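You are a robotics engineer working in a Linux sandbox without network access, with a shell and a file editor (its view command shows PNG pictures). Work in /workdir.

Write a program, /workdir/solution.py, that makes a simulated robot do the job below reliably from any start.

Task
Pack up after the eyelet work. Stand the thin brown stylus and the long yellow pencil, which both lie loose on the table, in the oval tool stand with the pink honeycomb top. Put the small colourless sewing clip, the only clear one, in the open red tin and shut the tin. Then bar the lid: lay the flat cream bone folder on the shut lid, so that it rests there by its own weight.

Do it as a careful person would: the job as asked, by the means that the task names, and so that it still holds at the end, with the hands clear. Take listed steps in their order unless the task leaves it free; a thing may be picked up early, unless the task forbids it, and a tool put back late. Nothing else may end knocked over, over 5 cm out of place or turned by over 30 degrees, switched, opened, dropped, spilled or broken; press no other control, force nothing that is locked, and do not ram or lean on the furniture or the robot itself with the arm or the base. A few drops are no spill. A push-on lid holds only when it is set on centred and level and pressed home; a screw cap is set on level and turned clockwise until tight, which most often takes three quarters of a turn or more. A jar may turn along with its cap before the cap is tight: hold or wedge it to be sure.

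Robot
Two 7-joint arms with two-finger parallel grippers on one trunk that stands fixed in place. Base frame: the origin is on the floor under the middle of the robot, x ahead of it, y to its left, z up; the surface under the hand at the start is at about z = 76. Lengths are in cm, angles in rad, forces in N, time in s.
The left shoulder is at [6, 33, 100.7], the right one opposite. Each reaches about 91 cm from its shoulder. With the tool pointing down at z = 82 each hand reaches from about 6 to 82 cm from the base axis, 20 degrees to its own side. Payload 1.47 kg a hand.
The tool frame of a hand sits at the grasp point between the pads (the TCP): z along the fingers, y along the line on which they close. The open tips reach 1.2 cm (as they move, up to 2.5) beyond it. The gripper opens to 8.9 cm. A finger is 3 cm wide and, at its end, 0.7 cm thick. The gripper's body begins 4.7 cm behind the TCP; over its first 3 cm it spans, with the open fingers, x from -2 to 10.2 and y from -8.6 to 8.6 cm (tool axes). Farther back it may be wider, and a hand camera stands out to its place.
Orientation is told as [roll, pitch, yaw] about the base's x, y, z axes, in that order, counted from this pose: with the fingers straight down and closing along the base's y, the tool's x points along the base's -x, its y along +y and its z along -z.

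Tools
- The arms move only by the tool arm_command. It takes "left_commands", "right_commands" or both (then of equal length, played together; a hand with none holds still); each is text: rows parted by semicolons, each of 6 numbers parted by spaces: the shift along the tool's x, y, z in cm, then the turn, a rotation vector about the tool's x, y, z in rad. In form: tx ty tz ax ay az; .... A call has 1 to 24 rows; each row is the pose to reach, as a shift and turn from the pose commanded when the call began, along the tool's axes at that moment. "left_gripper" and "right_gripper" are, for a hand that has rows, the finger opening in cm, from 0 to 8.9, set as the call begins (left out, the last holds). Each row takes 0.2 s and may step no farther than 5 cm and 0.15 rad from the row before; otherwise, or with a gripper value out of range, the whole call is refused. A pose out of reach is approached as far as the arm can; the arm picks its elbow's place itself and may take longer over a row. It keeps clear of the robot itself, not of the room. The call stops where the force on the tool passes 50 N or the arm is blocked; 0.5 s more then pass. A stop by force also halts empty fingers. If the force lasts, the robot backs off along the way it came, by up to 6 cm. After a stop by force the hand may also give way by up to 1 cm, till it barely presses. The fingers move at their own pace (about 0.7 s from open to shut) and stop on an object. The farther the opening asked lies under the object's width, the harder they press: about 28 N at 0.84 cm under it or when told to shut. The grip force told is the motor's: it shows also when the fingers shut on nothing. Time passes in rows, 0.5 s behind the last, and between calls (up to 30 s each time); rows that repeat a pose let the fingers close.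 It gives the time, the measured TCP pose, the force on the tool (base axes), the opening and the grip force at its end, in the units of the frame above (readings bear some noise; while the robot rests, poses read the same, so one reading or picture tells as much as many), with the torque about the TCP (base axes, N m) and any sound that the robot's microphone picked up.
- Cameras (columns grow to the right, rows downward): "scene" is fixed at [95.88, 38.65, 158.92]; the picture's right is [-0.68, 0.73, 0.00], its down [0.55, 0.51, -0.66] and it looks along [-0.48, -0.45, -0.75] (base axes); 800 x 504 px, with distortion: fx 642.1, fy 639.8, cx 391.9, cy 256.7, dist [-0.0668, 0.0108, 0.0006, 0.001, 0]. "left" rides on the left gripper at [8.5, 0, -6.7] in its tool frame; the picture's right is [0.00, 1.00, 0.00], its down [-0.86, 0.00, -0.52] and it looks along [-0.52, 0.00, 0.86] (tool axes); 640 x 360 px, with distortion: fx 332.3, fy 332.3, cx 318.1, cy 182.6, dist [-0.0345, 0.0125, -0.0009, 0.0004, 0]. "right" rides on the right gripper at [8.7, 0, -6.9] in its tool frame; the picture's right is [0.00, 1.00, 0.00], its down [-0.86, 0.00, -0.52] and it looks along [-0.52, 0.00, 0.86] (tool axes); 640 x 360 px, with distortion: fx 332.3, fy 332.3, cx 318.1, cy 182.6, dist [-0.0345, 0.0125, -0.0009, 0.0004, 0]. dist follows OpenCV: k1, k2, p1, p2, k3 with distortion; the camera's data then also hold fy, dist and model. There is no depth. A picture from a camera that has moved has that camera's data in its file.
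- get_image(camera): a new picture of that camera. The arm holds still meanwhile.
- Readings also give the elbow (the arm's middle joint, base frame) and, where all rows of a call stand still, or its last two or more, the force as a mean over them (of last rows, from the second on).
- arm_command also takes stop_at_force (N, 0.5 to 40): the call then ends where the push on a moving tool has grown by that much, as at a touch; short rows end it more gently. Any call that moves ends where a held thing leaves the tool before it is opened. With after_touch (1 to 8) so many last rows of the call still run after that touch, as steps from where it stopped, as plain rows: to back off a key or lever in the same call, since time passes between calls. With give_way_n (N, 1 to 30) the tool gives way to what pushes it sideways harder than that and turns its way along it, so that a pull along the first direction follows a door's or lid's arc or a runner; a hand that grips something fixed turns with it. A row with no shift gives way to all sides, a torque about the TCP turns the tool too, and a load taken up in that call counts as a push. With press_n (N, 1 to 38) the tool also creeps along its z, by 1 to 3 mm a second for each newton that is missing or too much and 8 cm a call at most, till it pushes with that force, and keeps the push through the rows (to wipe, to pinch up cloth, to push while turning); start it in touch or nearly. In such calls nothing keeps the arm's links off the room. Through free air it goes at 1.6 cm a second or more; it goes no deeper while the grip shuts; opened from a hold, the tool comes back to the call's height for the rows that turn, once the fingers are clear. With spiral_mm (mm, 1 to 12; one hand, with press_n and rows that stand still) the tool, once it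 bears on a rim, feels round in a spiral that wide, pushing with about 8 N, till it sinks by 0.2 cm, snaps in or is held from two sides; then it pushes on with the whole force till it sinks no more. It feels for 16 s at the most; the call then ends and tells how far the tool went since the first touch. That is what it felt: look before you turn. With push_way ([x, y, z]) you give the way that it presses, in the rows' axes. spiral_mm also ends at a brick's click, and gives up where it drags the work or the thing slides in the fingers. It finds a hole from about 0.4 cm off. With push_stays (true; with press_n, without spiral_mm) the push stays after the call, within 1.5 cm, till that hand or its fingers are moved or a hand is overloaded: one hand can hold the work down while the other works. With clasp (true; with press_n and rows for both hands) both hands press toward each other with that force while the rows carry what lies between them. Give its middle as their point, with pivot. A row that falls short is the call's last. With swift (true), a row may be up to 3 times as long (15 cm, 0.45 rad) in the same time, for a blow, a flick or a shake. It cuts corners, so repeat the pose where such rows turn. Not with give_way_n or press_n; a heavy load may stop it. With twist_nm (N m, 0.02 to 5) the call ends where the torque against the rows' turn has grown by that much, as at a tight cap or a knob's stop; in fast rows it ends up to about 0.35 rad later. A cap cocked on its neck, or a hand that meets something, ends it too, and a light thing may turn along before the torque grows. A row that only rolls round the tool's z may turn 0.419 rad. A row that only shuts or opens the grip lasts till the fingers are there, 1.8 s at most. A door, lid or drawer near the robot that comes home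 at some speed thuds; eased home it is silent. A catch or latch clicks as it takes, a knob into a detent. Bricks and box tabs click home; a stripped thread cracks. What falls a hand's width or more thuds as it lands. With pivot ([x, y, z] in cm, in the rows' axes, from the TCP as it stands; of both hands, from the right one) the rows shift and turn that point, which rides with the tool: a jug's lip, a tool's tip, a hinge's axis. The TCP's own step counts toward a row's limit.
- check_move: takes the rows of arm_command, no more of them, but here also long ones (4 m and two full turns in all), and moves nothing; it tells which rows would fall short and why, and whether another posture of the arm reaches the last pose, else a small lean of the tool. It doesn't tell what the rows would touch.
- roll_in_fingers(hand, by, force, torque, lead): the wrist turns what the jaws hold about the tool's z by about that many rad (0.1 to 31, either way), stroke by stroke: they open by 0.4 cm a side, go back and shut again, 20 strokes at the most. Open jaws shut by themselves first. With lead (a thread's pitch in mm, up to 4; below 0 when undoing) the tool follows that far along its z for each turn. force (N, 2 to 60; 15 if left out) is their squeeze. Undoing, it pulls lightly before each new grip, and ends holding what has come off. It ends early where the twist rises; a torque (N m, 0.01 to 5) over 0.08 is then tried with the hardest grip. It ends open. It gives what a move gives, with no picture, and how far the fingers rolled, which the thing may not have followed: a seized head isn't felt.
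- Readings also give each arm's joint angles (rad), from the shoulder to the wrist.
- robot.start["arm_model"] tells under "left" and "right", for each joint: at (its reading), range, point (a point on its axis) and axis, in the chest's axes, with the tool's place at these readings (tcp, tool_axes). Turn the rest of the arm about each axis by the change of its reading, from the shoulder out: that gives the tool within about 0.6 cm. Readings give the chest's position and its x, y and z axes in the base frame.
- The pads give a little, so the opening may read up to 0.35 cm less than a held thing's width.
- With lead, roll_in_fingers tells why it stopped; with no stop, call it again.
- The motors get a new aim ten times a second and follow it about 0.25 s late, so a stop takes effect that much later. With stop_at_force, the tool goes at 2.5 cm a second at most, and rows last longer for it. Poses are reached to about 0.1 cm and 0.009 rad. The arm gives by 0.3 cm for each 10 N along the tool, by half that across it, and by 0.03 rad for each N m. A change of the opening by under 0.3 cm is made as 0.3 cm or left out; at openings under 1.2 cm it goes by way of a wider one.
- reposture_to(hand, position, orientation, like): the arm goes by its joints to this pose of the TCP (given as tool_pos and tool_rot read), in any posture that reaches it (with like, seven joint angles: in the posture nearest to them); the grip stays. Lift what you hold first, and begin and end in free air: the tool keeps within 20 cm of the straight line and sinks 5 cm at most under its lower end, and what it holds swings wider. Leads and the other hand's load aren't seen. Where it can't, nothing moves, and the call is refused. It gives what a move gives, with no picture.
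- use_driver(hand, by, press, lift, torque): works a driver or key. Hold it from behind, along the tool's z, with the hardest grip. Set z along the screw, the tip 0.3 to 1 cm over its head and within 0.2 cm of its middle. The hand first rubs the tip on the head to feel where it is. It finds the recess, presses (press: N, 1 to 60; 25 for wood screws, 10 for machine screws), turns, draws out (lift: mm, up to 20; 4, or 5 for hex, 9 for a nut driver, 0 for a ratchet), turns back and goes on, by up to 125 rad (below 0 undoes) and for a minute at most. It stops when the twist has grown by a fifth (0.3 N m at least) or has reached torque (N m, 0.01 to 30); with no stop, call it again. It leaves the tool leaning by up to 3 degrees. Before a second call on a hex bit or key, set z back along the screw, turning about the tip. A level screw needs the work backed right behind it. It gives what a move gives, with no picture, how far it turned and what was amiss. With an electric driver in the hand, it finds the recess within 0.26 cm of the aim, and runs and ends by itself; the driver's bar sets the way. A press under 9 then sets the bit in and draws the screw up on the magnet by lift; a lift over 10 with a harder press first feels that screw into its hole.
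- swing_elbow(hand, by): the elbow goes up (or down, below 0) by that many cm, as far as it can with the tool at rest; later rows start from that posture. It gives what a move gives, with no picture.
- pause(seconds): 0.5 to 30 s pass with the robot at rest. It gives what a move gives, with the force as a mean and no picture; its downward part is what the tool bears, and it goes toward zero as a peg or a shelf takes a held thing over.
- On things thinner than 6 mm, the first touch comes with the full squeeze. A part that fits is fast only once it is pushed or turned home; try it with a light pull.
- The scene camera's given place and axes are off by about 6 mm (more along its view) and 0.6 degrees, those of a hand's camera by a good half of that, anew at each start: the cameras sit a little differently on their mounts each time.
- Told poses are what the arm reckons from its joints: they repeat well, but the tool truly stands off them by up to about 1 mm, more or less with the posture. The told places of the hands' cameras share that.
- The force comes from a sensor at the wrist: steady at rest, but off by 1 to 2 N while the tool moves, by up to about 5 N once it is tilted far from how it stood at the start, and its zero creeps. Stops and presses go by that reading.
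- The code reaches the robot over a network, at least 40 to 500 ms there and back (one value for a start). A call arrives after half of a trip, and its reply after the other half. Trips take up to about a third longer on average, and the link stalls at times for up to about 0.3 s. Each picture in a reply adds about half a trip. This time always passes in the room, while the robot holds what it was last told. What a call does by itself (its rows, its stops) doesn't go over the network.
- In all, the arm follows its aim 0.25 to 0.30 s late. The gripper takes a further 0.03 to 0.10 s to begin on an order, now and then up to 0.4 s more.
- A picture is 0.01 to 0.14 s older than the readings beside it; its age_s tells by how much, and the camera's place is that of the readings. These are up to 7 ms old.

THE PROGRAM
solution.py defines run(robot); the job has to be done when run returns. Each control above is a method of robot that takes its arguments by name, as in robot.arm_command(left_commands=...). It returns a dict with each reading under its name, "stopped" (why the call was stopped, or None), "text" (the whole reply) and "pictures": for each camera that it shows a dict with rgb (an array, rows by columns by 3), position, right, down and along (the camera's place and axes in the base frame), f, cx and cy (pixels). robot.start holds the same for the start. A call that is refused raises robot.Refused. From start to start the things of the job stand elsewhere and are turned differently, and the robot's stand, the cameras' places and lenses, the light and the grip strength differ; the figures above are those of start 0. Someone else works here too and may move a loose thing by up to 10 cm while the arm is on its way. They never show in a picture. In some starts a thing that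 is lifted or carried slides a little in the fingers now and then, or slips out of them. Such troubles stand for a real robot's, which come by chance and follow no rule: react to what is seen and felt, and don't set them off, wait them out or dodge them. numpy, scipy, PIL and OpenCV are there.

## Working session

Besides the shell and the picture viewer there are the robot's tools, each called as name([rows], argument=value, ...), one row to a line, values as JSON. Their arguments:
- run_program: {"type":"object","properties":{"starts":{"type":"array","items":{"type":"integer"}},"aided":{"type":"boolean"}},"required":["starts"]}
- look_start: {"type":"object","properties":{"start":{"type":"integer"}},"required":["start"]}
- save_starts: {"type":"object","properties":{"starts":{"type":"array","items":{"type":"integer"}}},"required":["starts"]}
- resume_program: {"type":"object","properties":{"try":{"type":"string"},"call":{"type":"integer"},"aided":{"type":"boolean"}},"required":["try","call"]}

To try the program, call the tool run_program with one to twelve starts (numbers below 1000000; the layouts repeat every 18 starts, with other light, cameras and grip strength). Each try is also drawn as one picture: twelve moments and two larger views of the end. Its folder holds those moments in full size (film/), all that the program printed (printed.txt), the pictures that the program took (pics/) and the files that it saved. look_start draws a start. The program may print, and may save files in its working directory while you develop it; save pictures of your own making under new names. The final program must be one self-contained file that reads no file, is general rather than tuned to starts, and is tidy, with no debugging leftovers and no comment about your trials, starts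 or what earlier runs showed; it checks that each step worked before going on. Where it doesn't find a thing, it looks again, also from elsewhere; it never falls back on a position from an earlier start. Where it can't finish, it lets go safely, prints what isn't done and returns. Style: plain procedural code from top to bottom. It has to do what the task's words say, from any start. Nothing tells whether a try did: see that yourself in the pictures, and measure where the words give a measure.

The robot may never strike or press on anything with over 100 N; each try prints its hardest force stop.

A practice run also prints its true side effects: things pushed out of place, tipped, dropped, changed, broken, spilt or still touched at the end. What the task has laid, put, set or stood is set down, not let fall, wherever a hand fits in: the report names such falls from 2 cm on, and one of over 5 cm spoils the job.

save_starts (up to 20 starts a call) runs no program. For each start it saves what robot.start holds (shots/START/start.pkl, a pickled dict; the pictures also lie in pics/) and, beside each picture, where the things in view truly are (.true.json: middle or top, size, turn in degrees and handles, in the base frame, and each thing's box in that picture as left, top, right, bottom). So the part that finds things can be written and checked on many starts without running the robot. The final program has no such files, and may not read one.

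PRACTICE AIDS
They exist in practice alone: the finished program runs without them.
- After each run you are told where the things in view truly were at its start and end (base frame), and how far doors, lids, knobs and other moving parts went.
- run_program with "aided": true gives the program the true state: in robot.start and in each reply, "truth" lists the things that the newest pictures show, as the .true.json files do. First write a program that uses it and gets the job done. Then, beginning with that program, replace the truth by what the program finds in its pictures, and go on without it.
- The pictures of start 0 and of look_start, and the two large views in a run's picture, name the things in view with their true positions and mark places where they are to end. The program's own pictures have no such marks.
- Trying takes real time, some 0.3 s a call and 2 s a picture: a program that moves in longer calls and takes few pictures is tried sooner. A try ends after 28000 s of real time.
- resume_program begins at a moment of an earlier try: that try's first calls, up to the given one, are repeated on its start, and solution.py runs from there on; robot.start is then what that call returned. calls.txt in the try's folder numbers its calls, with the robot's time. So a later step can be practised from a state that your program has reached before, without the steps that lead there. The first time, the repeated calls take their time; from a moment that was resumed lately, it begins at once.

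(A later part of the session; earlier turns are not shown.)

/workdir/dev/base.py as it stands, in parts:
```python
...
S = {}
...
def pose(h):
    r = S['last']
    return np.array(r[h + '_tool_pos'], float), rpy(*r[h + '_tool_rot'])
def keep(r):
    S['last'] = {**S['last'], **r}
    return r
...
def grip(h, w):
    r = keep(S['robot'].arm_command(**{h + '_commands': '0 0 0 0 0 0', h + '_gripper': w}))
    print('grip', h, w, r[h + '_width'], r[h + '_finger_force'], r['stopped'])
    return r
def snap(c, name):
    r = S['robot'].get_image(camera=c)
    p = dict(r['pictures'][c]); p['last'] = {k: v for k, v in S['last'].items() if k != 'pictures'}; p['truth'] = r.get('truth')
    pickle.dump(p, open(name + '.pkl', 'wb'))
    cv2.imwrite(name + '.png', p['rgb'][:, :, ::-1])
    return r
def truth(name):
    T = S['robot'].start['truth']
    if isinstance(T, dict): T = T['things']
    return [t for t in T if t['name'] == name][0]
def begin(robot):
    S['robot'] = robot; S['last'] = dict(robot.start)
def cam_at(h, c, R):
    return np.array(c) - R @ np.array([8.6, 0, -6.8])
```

View /workdir/runs/002_start0/film.png

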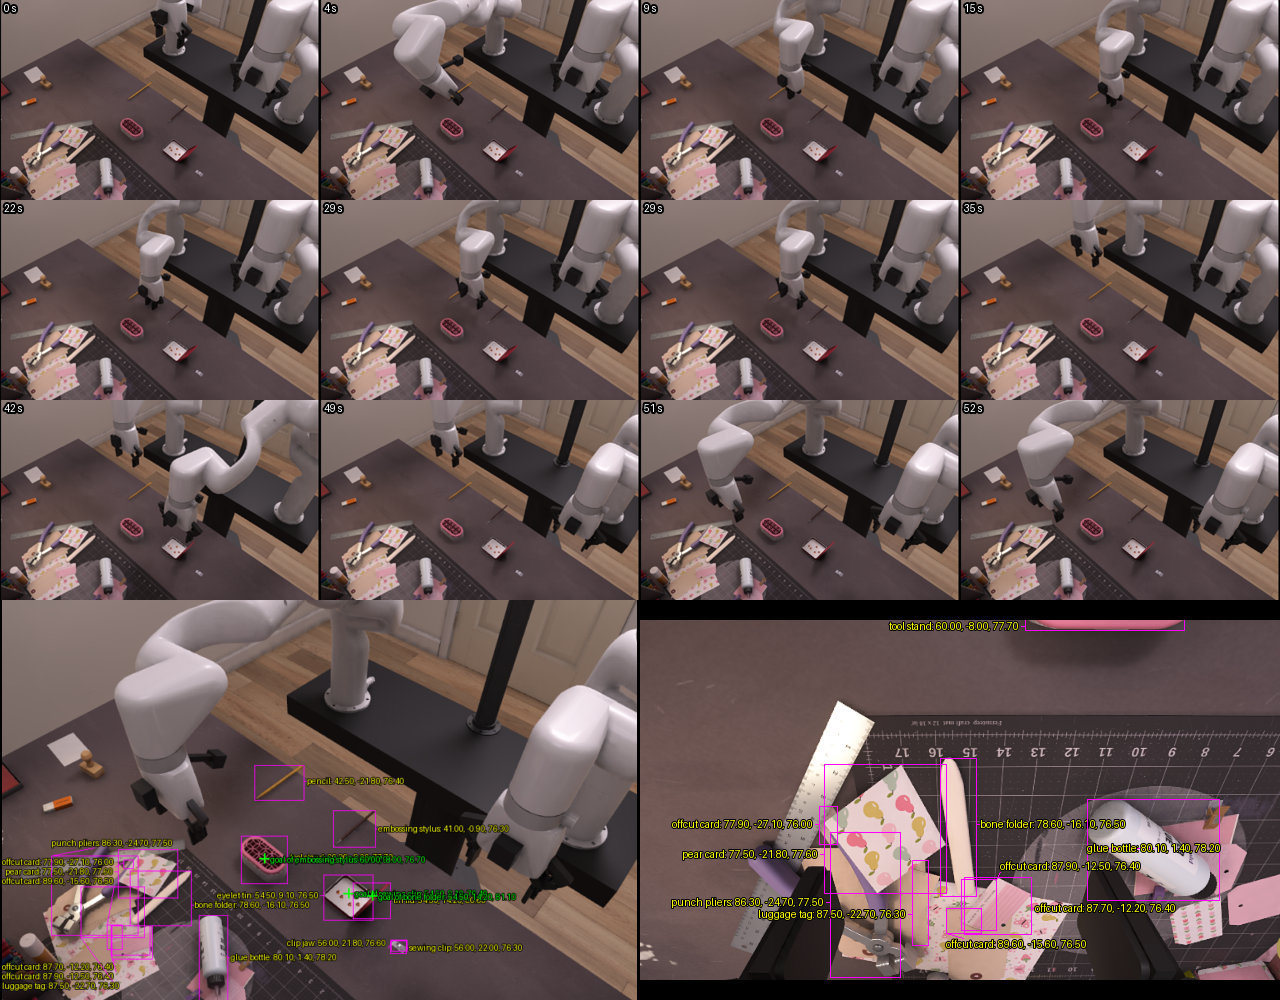

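```bash
cd /workdir; cat > dev/mont.py <<'E'
import sys
from PIL import Image, ImageDraw
def mont(files,out,cols=2,scale=1):
    ims=[Image.open(f).convert('RGB') for f in files]
    w=int(max(i.width for i in ims)*scale);h=int(max(i.height for i in ims)*scale)
    m=Image.new('RGB',(w*cols,h*((len(ims)+cols-1)//cols)))
    for k,i in enumerate(ims):
        i=i.resize((int(i.width*scale),int(i.height*scale)),Image.LANCZOS)
        ImageDraw.Draw(i).text((3,3),'/'.join(files[k].split('/')[-3:])[-40:],fill=(255,255,0))
        m.paste(i,((k%cols)*w,(k//cols)*h))
    m.save(out)
if __name__=='__main__':
    mont(sys.argv[4:],sys.argv[1],int(sys.argv[2]),float(sys.argv[3]))
E
cd runs/002_start0; python3 ../../dev/mont.py ../../dev/a.png 2 1.2 stand_lo.png stand_obl.png clip_top.png clip_obl.png tin_top.png tin_obl.png closed.png w15.png
```

```text
(no output)
```

View /workdir/dev/a.png

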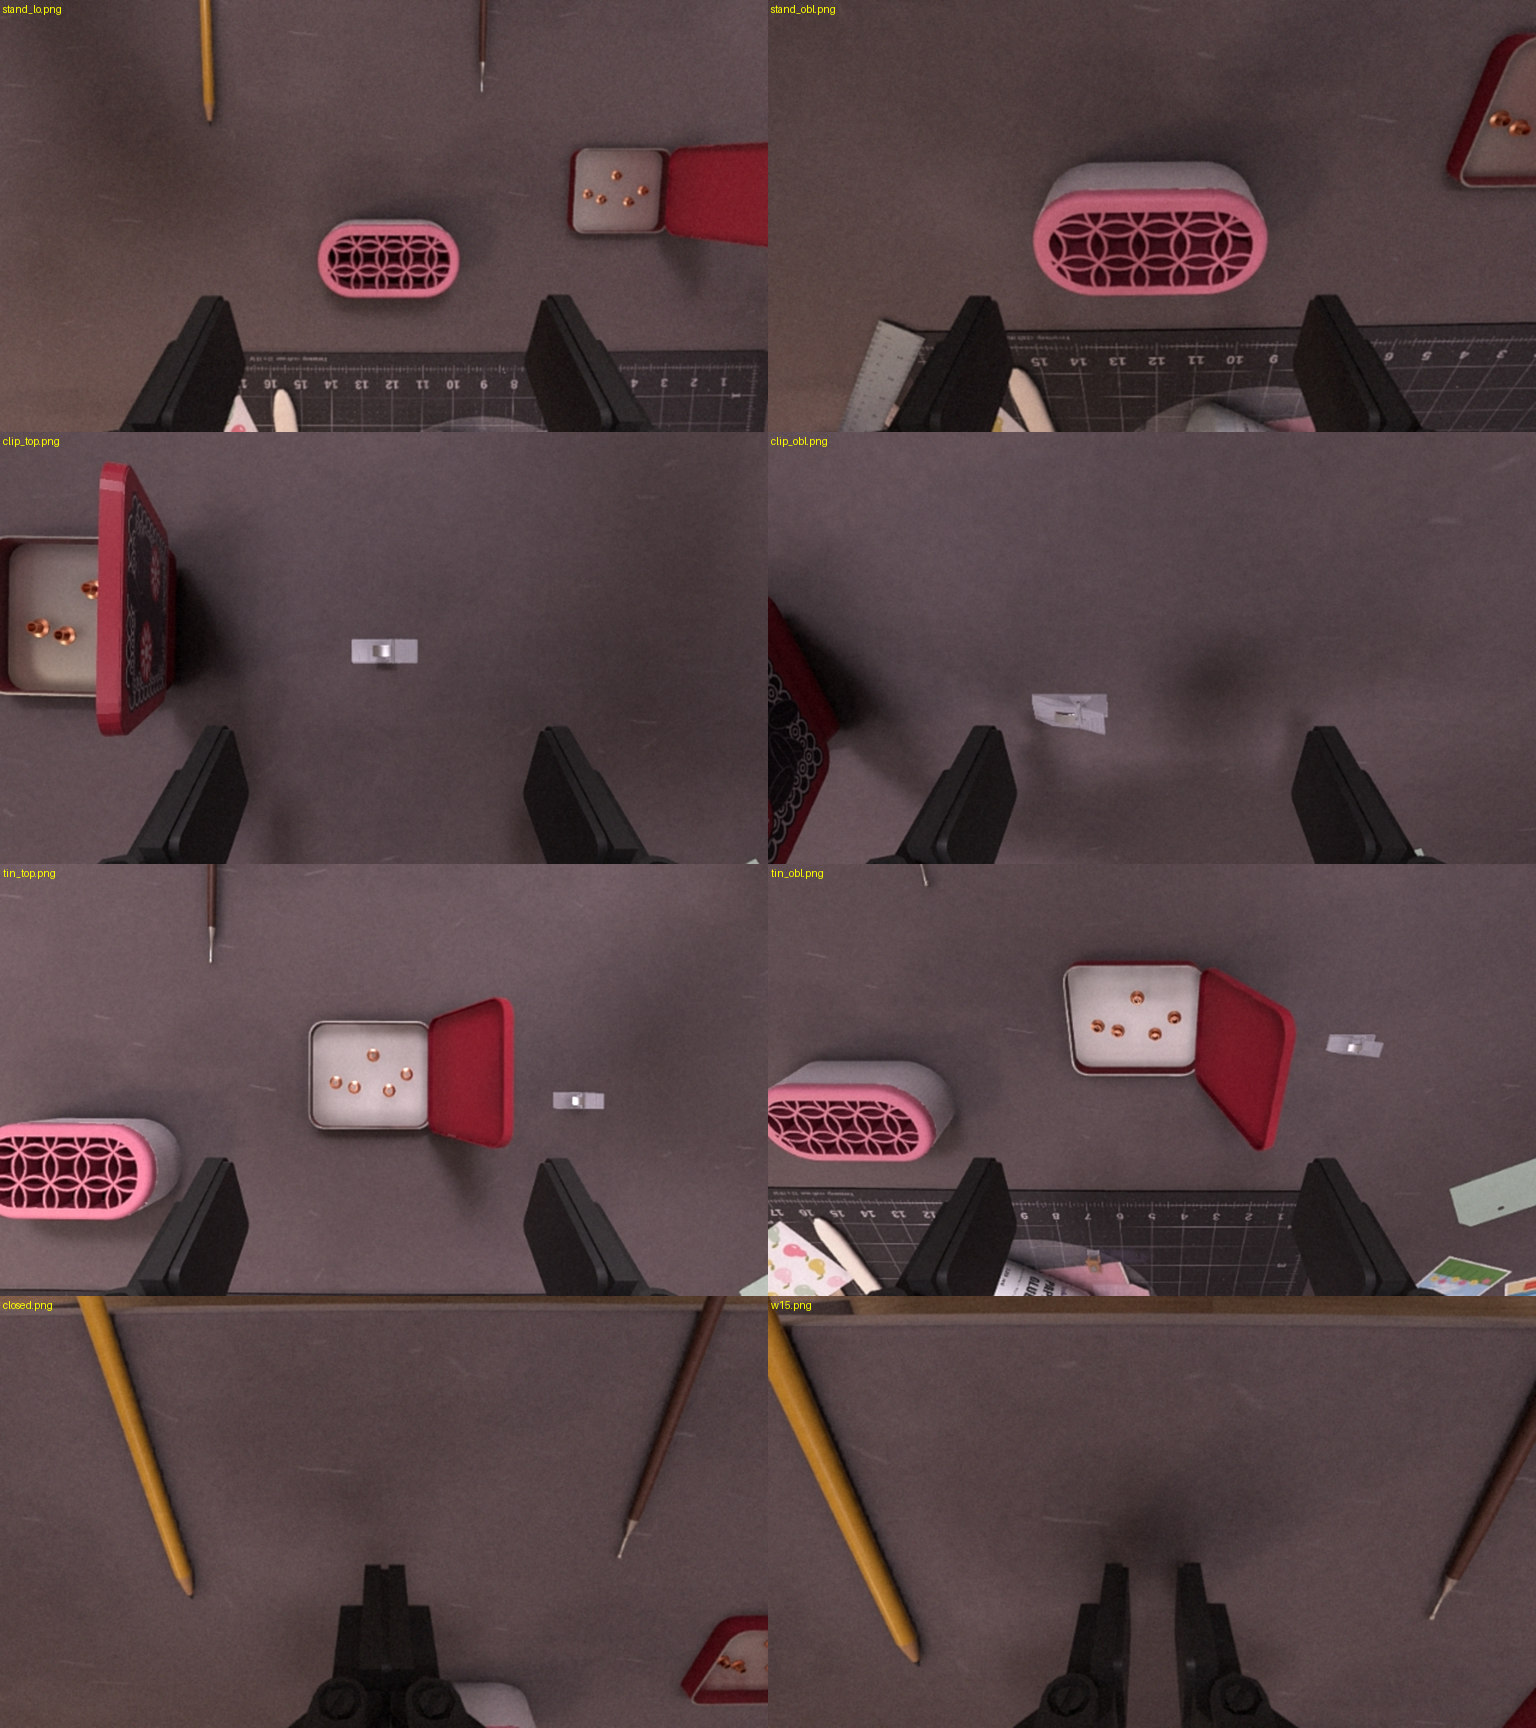

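```bash
cd /workdir; cat > dev/geo.py <<'E'
import numpy as np, cv2, pickle, json
def project(p, X):
    X=np.asarray(X,float); d=X-p['position']
    z=d@p['along']; x=d@p['right']/z; y=d@p['down']/z
    k1,k2,p1,p2,k3=p['dist']; r=x*x+y*y; g=1+r*(k1+r*(k2+r*k3))
    return np.stack([p['cx']+p['f']*(x*g+2*p1*x*y+p2*(r+2*x*x)), p['cy']+p['fy']*(y*g+p1*(r+2*y*y)+2*p2*x*y)],-1)
def ray(p, uv):
    uv=np.asarray(uv,float); K=np.array([[p['f'],0,p['cx']],[0,p['fy'],p['cy']],[0,0,1]])
    n=cv2.undistortPoints(uv.reshape(-1,1,2),K,np.asarray(p['dist'],float)).reshape(-1,2)
    d=n[:,:1]*p['right']+n[:,1:]*p['down']+p['along']
    return (d/np.linalg.norm(d,axis=1,keepdims=True)).reshape(uv.shape[:-1]+(3,))
def plane(p,uv,z):
    d=ray(p,uv); return p['position']+d*((z-p['position'][2])/d[...,2])[...,None]
def rect(p,c,hx,hy,z,res):
    xs=np.arange(-hx,hx,res)+c[0]; ys=np.arange(-hy,hy,res)+c[1]
    X,Y=np.meshgrid(xs,ys,indexing='ij')
    uv=project(p,np.stack([X,Y,np.full_like(X,z)],-1)).astype(np.float32)
    return cv2.remap(p['rgb'],uv[...,0],uv[...,1],cv2.INTER_CUBIC)
def load(f):
    if f.endswith('.pkl'): return pickle.load(open(f,'rb'))
    p=json.load(open(f[:-4]+'.json'))
    p={k:(np.array(v) if isinstance(v,list) else v) for k,v in p.items()}
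    p['rgb']=cv2.imread(f)[:,:,::-1].copy(); return p
def tri(ps,uvs):
    A=np.zeros((3,3));b=np.zeros(3)
    for p,uv in zip(ps,uvs):
        d=ray(p,uv);M=np.eye(3)-np.outer(d,d);A+=M;b+=M@p['position']
    return np.linalg.solve(A,b)
E
cat > dev/t1.py <<'E'
import sys; sys.path.insert(0,'dev')
from geo import *
D='runs/002_start0/'
ims=[]
for n in ['stand_lo','stand_obl','tin_top']:
    p=load(D+n+'.pkl'); print(p['position'])
    im=rect(p,(60,-8),3.5,6,80.2,0.0125)
    im=(255*(im/255.)**0.6).astype(np.uint8)
    for k in range(-6,7): cv2.line(im,(int((k+6)/0.0125),0),(int((k+6)/0.0125),12),(255,255,0))
    for k in range(-3,4): cv2.line(im,(0,int((k+3.5)/0.0125)),(12,int((k+3.5)/0.0125)),(255,255,0))
    ims.append(im)
cv2.imwrite('dev/a.png',np.vstack(ims)[:,:,::-1])
E
python3 dev/t1.py
```

```text
[ 54.02  -8.34 106.87]
[50.27 -8.01 92.98]
[55.05  9.9  99.93]
```

View /workdir/dev/a.png

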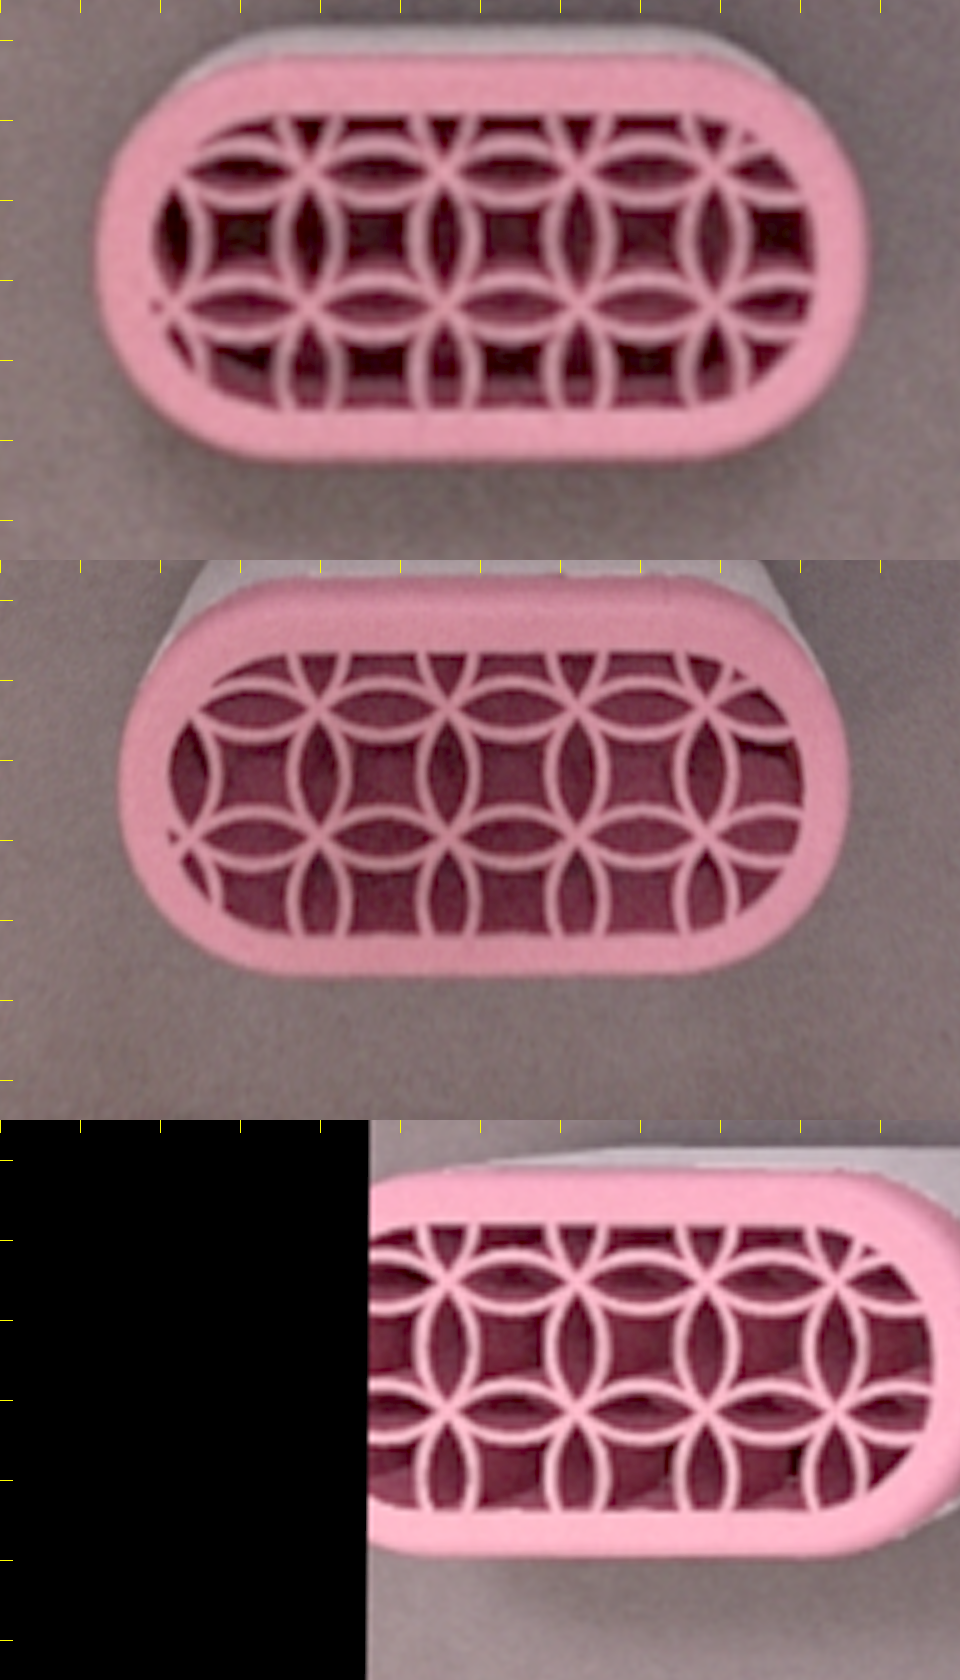

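```bash
cd /workdir; cat >> dev/base.py <<'E'
def frame(psi, t):
    c, s = np.cos(psi), np.sin(psi)
    x = np.array([np.cos(t) * c, np.cos(t) * s, np.sin(t)]); z = np.array([np.sin(t) * c, np.sin(t) * s, -np.cos(t)])
    return np.column_stack([x, np.cross(z, x), z])
PSI = {'right': np.pi, 'left': -np.pi}
def angles(h):
    R = pose(h)[1]
    psi = np.arctan2(R[0, 1], -R[1, 1]); psi += 2 * np.pi * np.round((PSI[h] - psi) / (2 * np.pi))
    PSI[h] = psi
    return psi, np.arctan2(R[2, 0], -R[2, 2])
def mv(h, p, psi=None, t=None, grip=None, step=3.5, turn=0.13, quiet=False, hold=0, **kw):
    p = np.array(p, float)
    for it in range(6):
        p0, Ra = pose(h); a0, t0 = angles(h)
        psi = a0 if psi is None else psi; t = t0 if t is None else t
        n = int(max(1, np.ceil(np.linalg.norm(p - p0) / step), np.ceil(np.hypot(psi - a0, t - t0) / turn)))
        rows = []
        for i in range(1, min(n, 20) + 1):
            f = i / n
            rows.append(np.r_[Ra.T @ (p - p0) * f, Rot.from_matrix(Ra.T @ frame(a0 + f * (psi - a0), t0 + f * (t - t0))).as_rotvec()])
        PSI[h] = a0 + f * (psi - a0)
        rows += [rows[-1]] * hold
        a = {h + '_commands': '; '.join(' '.join('%.4f' % v for v in r) for r in rows)}
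        if grip is not None: a[h + '_gripper'] = grip
        r = keep(S['robot'].arm_command(**a, **kw))
        if n <= 20 or r['stopped']: break
    q, Rq = pose(h)
    extra = [l for l in r['text'].split('\n') if not l.startswith(('t:', 'left_', 'right_', 'chest', 'stopped')) and 'joints allow' not in l]
    if not quiet: print('mv', h, p, '%.2f %.2f' % (psi, t), 'err', q - p, '%.3f' % np.linalg.norm(Rot.from_matrix(Rq.T @ frame(psi, t)).as_rotvec()), (r['stopped'] or '')[:70], 'F', r[h + '_wrist_force'], 'w', r[h + '_width'], r[h+'_finger_force'], 'J', r[h + '_joint angles'], 't', r['t'], extra)
    return r
E
cat > dev/e2.py <<'E'
def run(robot):
    begin(robot)
    st = np.array(truth('tool stand')['centre']); sy = np.array(truth('embossing stylus')['centre']); pe = np.array(truth('pencil')['centre'])
    mv('left', [35, 30, 100])
    t = 0.54
    mv('right', cam_at('right', [st[0], st[1], 110], frame(0, t)), 0, t)
    snap('right', 'top110')
    mv('right', cam_at('right', [st[0], st[1], 93], frame(0, t)), 0, t)
    snap('right', 'top93')
    mv('right', cam_at('right', [st[0]+2, st[1]+3, 93], frame(0, t)), 0, t)
    snap('right', 'top93b')
    mv('right', cam_at('right', [st[0]-2, st[1]-3, 93], frame(0, t)), 0, t)
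    snap('right', 'top93c')
    th = np.pi / 4
    R = frame(0, th)
    corner = R @ np.array([-1.5, 0, 2.5])
    g = np.array([sy[0] + 6.5 - 8.5, sy[1], 76.0])
    mv('right', g - corner + [0, 0, 8], 0, th, grip=2.0)
    mv('right', g - corner + [0, 0, 1.5], 0, th)
    snap('right', 'pre')
    r = mv('right', g - corner + [0, 0, -1], 0, th, step=0.25, stop_at_force=2.5)
    print('touch corner', pose('right')[0] + corner)
    mv('right', pose('right')[0] + [0, 0, 0.05], 0, th)
    grip('right', 0)
    snap('right', 'held0')
    mv('right', pose('right')[0] + [0, 0, 3], 0, th, step=1)
    r = snap('right', 'held1'); print([x for x in r['truth'] if 'stylus' in x['name']], pose('right'))
    mv('right', [st[0] - 12, st[1], 95], 0, th)
    mv('right', [st[0] - 12, st[1], 95], 0, 0)
    mv('right', [st[0] - 5, st[1], 95], 2.6, 0)
    mv('right', [st[0] - 3, st[1], 93], 2.6, th - np.pi / 2)
    r = snap('right', 'held2'); print([x for x in r['truth'] if 'stylus' in x['name']], pose('right'))
    snap('scene', 'sc')
E
cat dev/base.py dev/e2.py > solution.py
```

```text
(no output)
```

run_program(starts=[3], aided=true)

```text
start 3: the program ran to its end; ended at 35 s after 26 calls; force stops 0; side effects: stylus is still touched; picture: runs/003_start3/film.png
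truly, at the start (base frame, cm): pencil middle [32.5, -31.8, 76.4], turned -90.0 degrees; tool stand middle [50.0, -18.0, 77.7], turned -90.0 degrees; embossing stylus middle [31.0, -10.9, 76.3], turned -90.0 degrees; sewing clip middle [46.0, 12.0, 76.3], turned -90.0 degrees; eyelet tin middle [45.0, 0.0, 76.5], turned -90.0 degrees; tin lid middle [45.0, 5.4, 80.4], turned to 115.0 degrees (shut 0.0, open 115.0); bone folder middle [68.6, -26.1, 76.5], turned -174.0 degrees; eyelet middle [45.0, 2.2, 76.3], turned -53.0 degrees; clip jaw middle [46.0, 11.8, 76.6], turned to -0.0 degrees (shut 0.0, open 32.0); eyelet middle [43.8, 0.0, 76.3], turned -53.0 degrees; eyelet middle [45.9, 1.1, 76.3], turned -53.0 degrees; eyelet middle [45.7, -1.1, 76.3], turned -53.0 degrees; eyelet middle [45.3, -2.2, 76.3], turned -53.0 degrees; pear card middle [67.5, -31.8, 77.6], turned 23.0 degrees; glue bottle middle [70.1, -8.6, 78.2], turned 146.0 degrees; plain gift tag middle [58.3, 26.5, 76.0], turned 121.0 degrees
truly, at the end (base frame, cm): pencil middle [32.5, -31.8, 76.4], turned -90.0 degrees; tool stand middle [50.0, -18.0, 77.7], turned -90.0 degrees; embossing stylus middle [49.1, -19.3, 90.3], turned 56.0 degrees; sewing clip middle [46.0, 12.0, 76.3], turned -90.0 degrees; eyelet tin middle [45.0, 0.0, 76.5], turned -90.0 degrees; tin lid middle [45.0, 5.4, 80.4], turned to 115.0 degrees (shut 0.0, open 115.0); bone folder middle [68.6, -26.1, 76.5], turned -174.0 degrees; eyelet middle [45.3, -2.2, 76.3], turned -53.0 degrees; eyelet middle [45.7, -1.1, 76.3], turned -53.0 degrees; eyelet middle [43.8, 0.0, 76.3], turned -53.0 degrees; eyelet middle [45.9, 1.1, 76.3], turned -53.0 degrees; eyelet middle [45.0, 2.2, 76.3], turned -53.0 degrees; glue bottle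 middle [70.1, -8.6, 78.2], turned 146.0 degrees; clip jaw middle [66.9, -4.8, 76.8], turned to 2.0 degrees (shut 0.0, open 32.0); sewing clip middle [66.7, -4.8, 76.5], turned 4.0 degrees; pear card middle [67.5, -31.8, 77.6], turned 23.0 degrees
truly, parts that move: tin lid turns from 0 (shut) to 115 (open) degrees: 115 at the start, 115 to 115 on the way, 115 at the end; clip jaw turns from 0 (shut) to 32 (open) degrees: -0 at the start, -0 to 2 on the way, 2 at the end; tag end turns from 0 (shut) to 80 (open) degrees: 0 at the start, 0 to 0 on the way, 0 at the end; tag end turns from 0 (shut) to 80 (open) degrees: 0 at the start, 0 to 0 on the way, 0 at the end; clip jaw turns from 0 (shut) to 32 (open) degrees: -0 at the start, -0 to -0 on the way, -0 at the end; clip jaw turns from 0 (shut) to 32 (open) degrees: 2 at the start, 2 to 2 on the way, 2 at the end; booklet cover turns from 0 (shut) to 178 (open) degrees: -0 at the start, -0 to -0 on the way, -0 at the end; tag end turns from 0 (shut) to 80 (open) degrees: 0 at the start, 0 to 0 on the way, 0 at the end
0.54 err [-0.04   0.    -0.046] 0.007  F [-0.9, -0.7, 0.2] w 8.88 0.1 J [-0.183, 0.087, 0.524, 2.517, -1.4, 0.215, 1.672] t 11.7 []
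mv right [ 44.12  -21.     82.746] 0.00 0.54 err [-0.02  -0.03   0.074] 0.008  F [-0.3, -0.1, 0.5] w 8.88 0.1 J [-0.269, -0.082, 0.426, 2.683, -1.634, 0.044, 1.784] t 13.4 []
mv right [ 28.293 -10.9    86.828] 0.00 0.79 err [-0.003  0.08  -0.088] 0.005  F [-0.4, 0.0, 0.3] w 2.05 0.0 J [0.529, -0.651, 0.621, 3.03, -0.887, 0.435, 1.892] t 15.6 []
mv right [ 28.293 -10.9    80.328] 0.00 0.79 err [ 0.057 -0.02  -0.028] 0.005  F [-0.7, 0.0, 0.4] w 2.05 0.0 J [-0.016, -0.457, 1.122, 2.941, -1.412, 0.297, 2.494] t 16.7 []
mv right [ 28.293 -10.9    77.828] 0.00 0.79 err [0.037 0.06  1.042] 0.006 stopped in row 8 (right hand): the force on the tool changed by as muc F [-1.5, -0.3, 1.7] w 2.05 0.0 J [-0.143, -0.372, 1.25, 2.904, -1.574, 0.349, 2.655] t 19.2 []
touch corner [ 29.037 -10.84   76.042]
mv right [ 28.33 -10.84  78.92] 0.00 0.79 err [ 0.01 -0.01 -0.05] 0.005  F [-0.5, -0.2, 0.6] w 2.05 0.1 J [-0.141, -0.368, 1.251, 2.904, -1.555, 0.356, 2.646] t 20.1 []
grip right 0 0.57 25.6 None
mv right [ 28.33 -10.84  81.87] 0.00 0.79 err [ 0.02 -0.11  0.01] 0.008  F [-0.8, 0.2, 0.3] w 0.57 26.0 J [0.119, -0.527, 0.981, 2.981, -1.279, 0.269, 2.334] t 22.7 []
[{'name': 'embossing stylus', 'centre': [31.0, -10.9, 79.3], 'size': [0.6, 0.6, 13.0], 'yaw': -90.0, 'tilt': 90, 'foot_top_z': [79.0, 79.6]}] (array([ 28.35, -10.95,  81.88]), array([[ 0.706,  0.005,  0.708],
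       [-0.001, -1.   ,  0.008],
       [ 0.708, -0.006, -0.706]]))
mv right [ 38. -18.  95.] 0.00 0.79 err [-0.05  0.03  0.05] 0.006  F [-0.5, 0.4, 0.4] w 0.57 25.6 J [0.44, -0.785, 0.079, 2.988, -0.929, 0.379, 1.299] t 25.0 []
mv right [ 38. -18.  95.] 0.00 0.00 err [ 0.11  0.06 -0.06] 0.000  F [-0.1, -0.1, -0.1] w 0.57 26.0 J [0.888, -0.407, -0.412, 2.459, -0.183, 1.066, 0.595] t 27.1 []
mv right [ 45. -18.  95.] 2.60 0.00 err [0.02 0.   0.01] 0.003  F [-0.2, -0.3, 0.2] w 0.57 26.1 J [1.388, -0.274, -0.958, 2.251, -0.257, 1.063, -2.025] t 32.7 []
mv right [ 47. -18.  93.] 2.60 -0.79 err [-0.04  0.05 -0.07] 0.008  F [-0.4, 0.0, 0.3] w 0.57 25.5 J [1.162, -0.227, -0.52, 2.52, -1.21, 0.904, -1.124] t 34.8 []
[{'name': 'embossing stylus', 'centre': [49.1, -19.3, 90.3], 'size': [0.6, 0.6, 13.0], 'yaw': 56.0, 'tilt': 1, 'foot_top_z': [83.8, 96.8]}] (array([ 46.96, -17.95,  92.93]), array([[-0.605,  0.511,  0.61 ],
       [ 0.358,  0.859, -0.365],
       [-0.711, -0.003, -0.703]]))
```

```bash
cd /workdir; cat > dev/t1.py <<'E'
import sys; sys.path.insert(0,'dev')
from geo import *
D='runs/003_start3/'
ims=[]
for n in ['top93','top93b','top93c']:
    p=load(D+n+'.pkl'); print(p['position'])
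    im=rect(p,(50,-18),3,6,79.4,0.0125)
    im=(255*(im/255.)**0.5).astype(np.uint8)
    for k in range(-6,7): cv2.line(im,(int((k+6)/0.0125),0),(int((k+6)/0.0125),12),(255,255,0))
    for k in range(-3,4): cv2.line(im,(0,int((k+3)/0.0125)),(12,int((k+3)/0.0125)),(255,255,0))
    ims.append(im)
cv2.imwrite('dev/a.png',np.vstack(ims)[:,:,::-1])
E
python3 dev/t1.py; cd runs/003_start3;  python3 ../../dev/mont.py ../../dev/b.png 2 1 top110.png pre.png held0.png held1.png held2.png sc.png
```

```text
[ 50.09 -18.03  93.17]
[ 52.03 -14.98  93.03]
[ 47.95 -21.11  93.12]
```

View /workdir/dev/a.png

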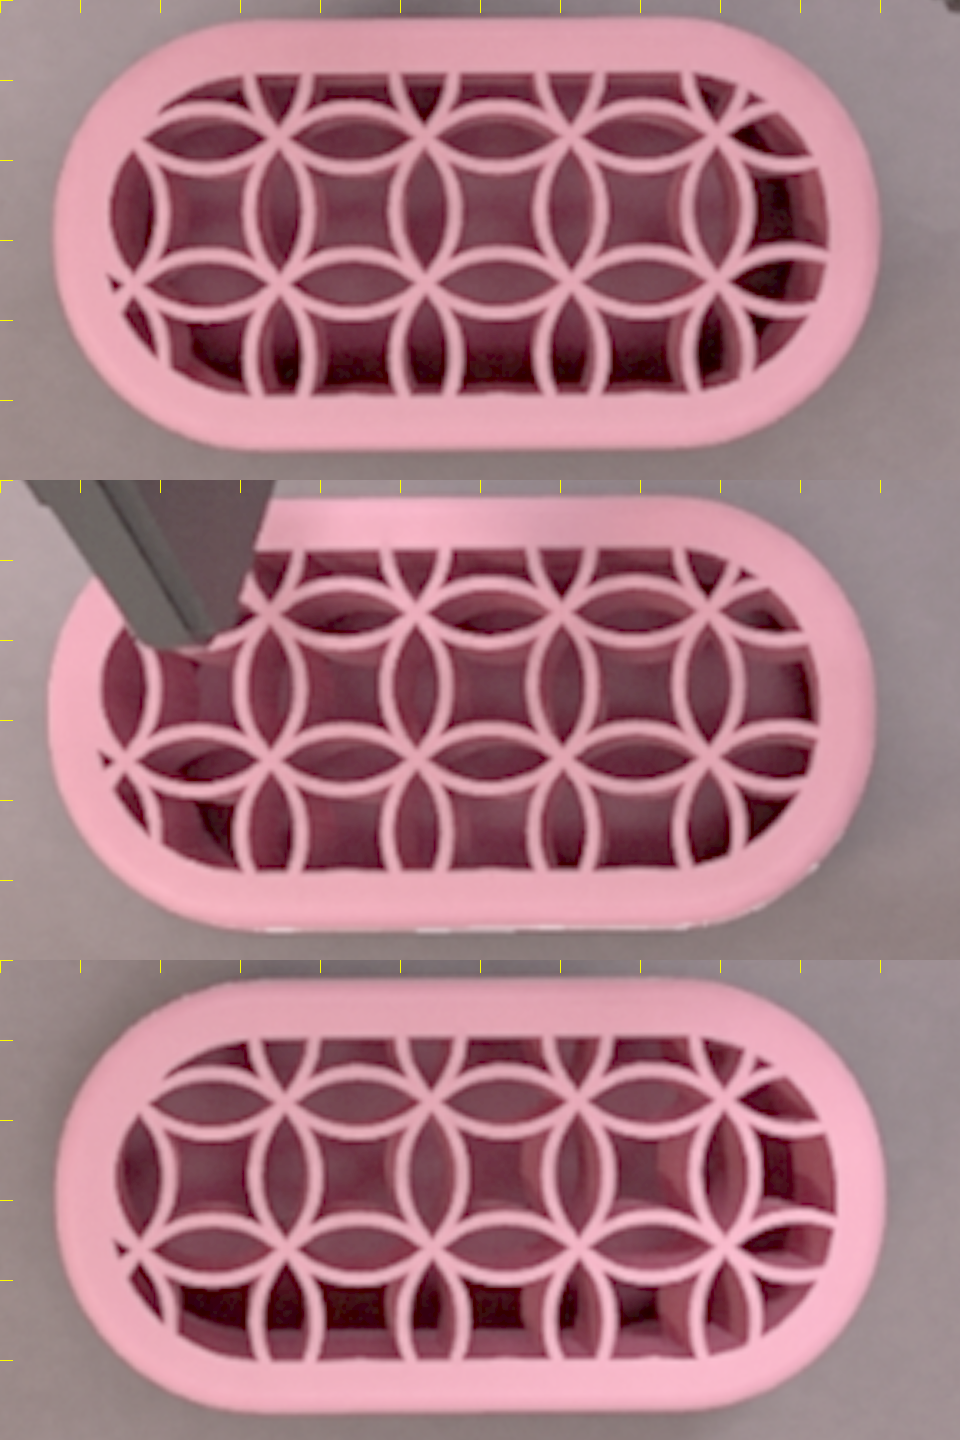

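View /workdir/dev/b.png

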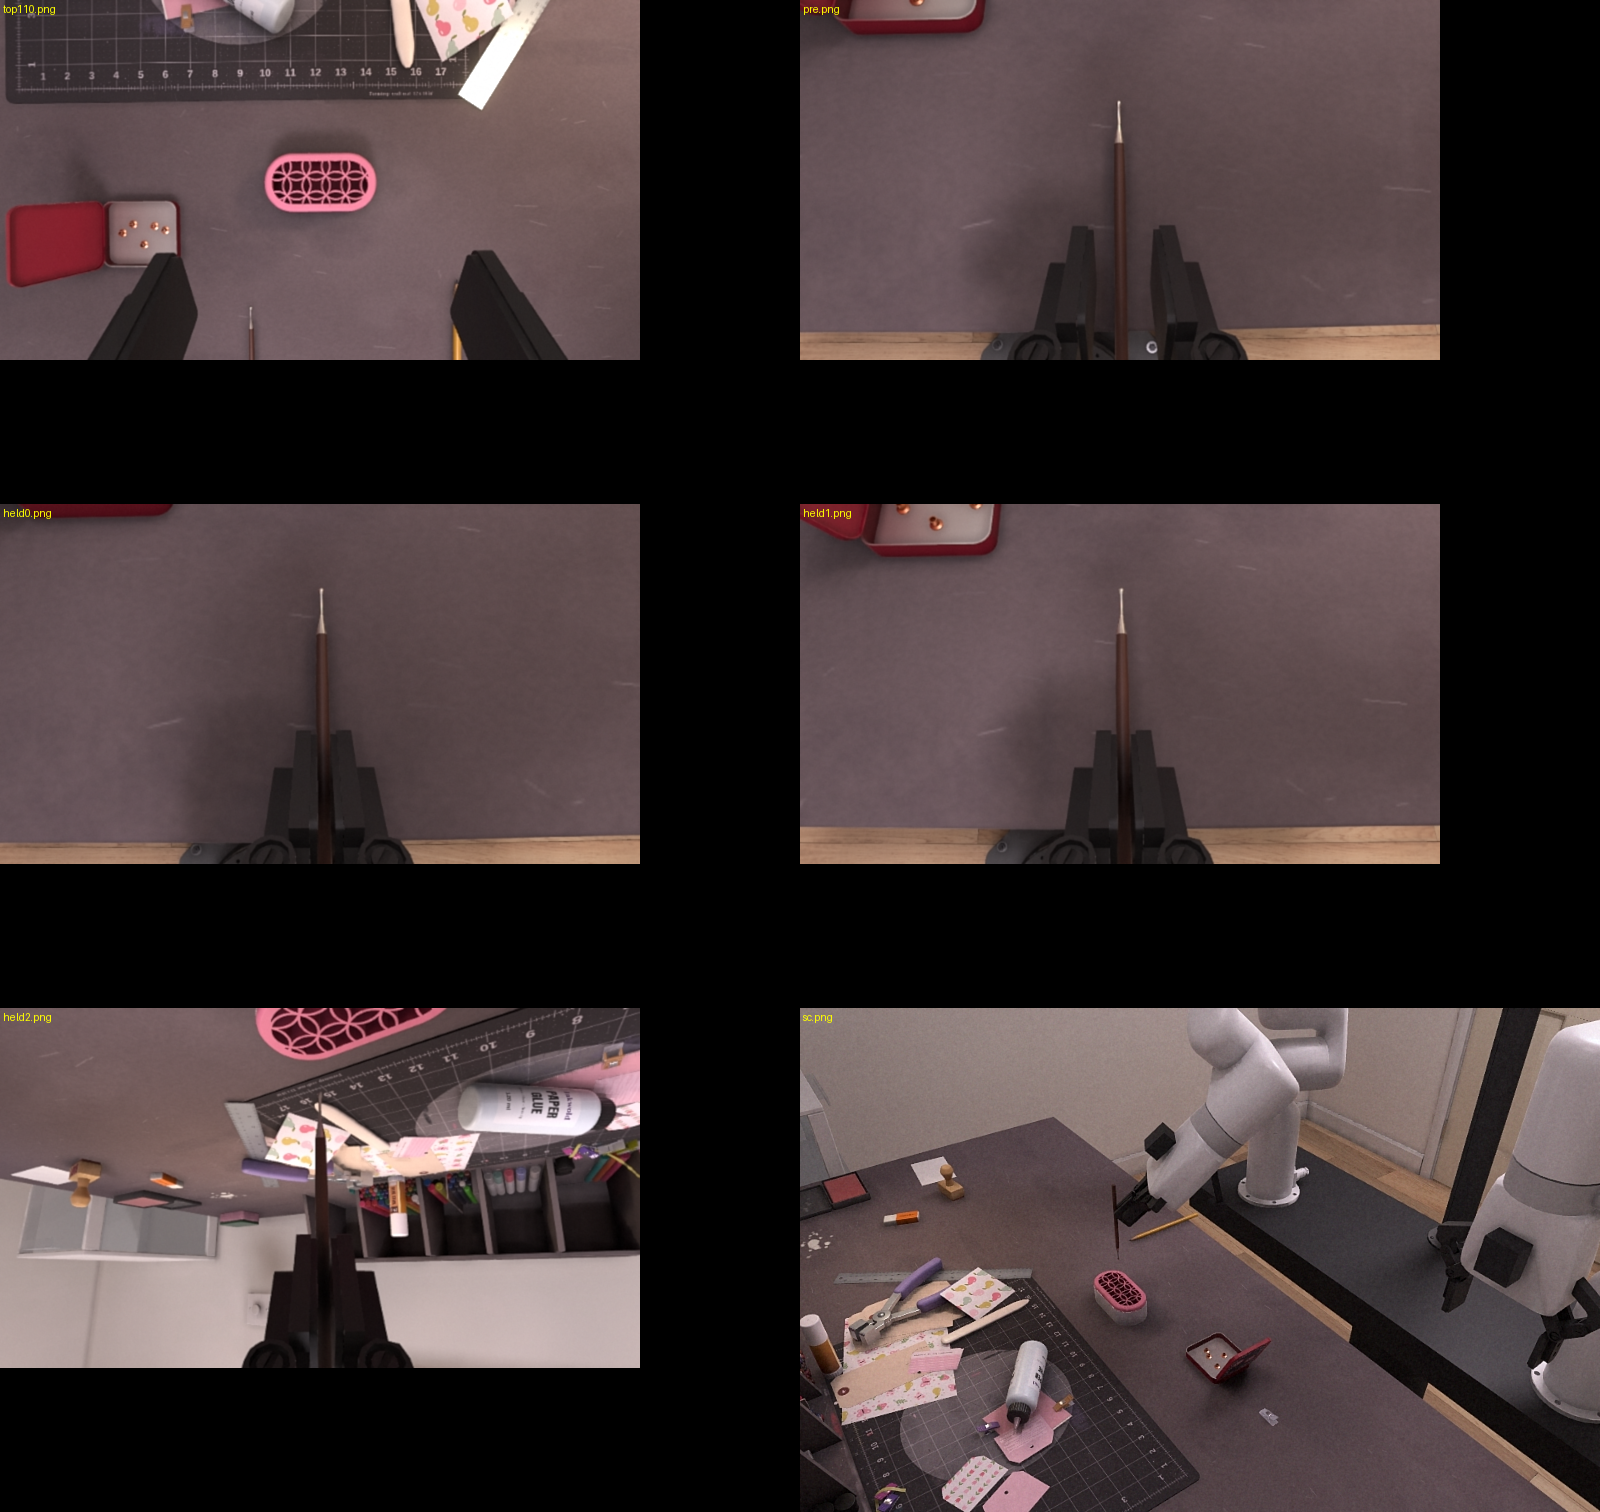

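```bash
cd /workdir; cat runs/003_start3/calls.txt | tail -4; cat > dev/e3.py <<'E'
def run(robot):
    begin(robot)
    PSI['right'] = 2.6
    th = np.pi / 4
    psi, t = np.pi, th - np.pi / 2
    R = frame(psi, t); tip = R @ np.array([4.67, 0, 8.30])
    c = np.array([50 - 0.28, -18 + 0.38, 0])
    mv('right', c + [0, 0, 82] - tip, psi, t)
    pts = [(0, 0)] + [(0, d) for d in (-0.25, -0.5, -0.7, -0.9, 0.25, 0.5, 0.7, 0.9)] + [(d, 0) for d in (-0.25, -0.5, -0.7, -0.9, 0.25, 0.5, 0.7, 0.9)] + [(0.9, 0.9), (0.5, 0.5)]
    for dx, dy in pts:
        mv('right', c + [dx, dy, 80.3] - tip, psi, t, quiet=True)
        mv('right', c + [dx, dy, 80.3] - tip, psi, t, quiet=True)
        r = mv('right', c + [dx, dy, 75.8] - tip, psi, t, quiet=True, step=0.25, stop_at_force=1.5)
        p, Rq = pose('right')
        e = p + Rq @ np.array([4.67, 0, 8.30]) - c
        k = snap('right', 'p_%.2f_%.2f' % (dx, dy))
        print(dx, dy, 'tip', e, bool(r['stopped']), r['right_wrist_force'], [(x['centre'], x['yaw'], x['tilt']) for x in k['truth'] if x['name'] in ('embossing stylus', 'tool stand')])
        mv('right', c + [e[0], e[1], 80.5] - tip, psi, t, quiet=True, step=1.5)
E
cat dev/base.py dev/e3.py > solution.py
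```

```text
23 32.7 s arm_command
24 34.8 s arm_command
25 34.9 s get_image
26 35.2 s get_image
```

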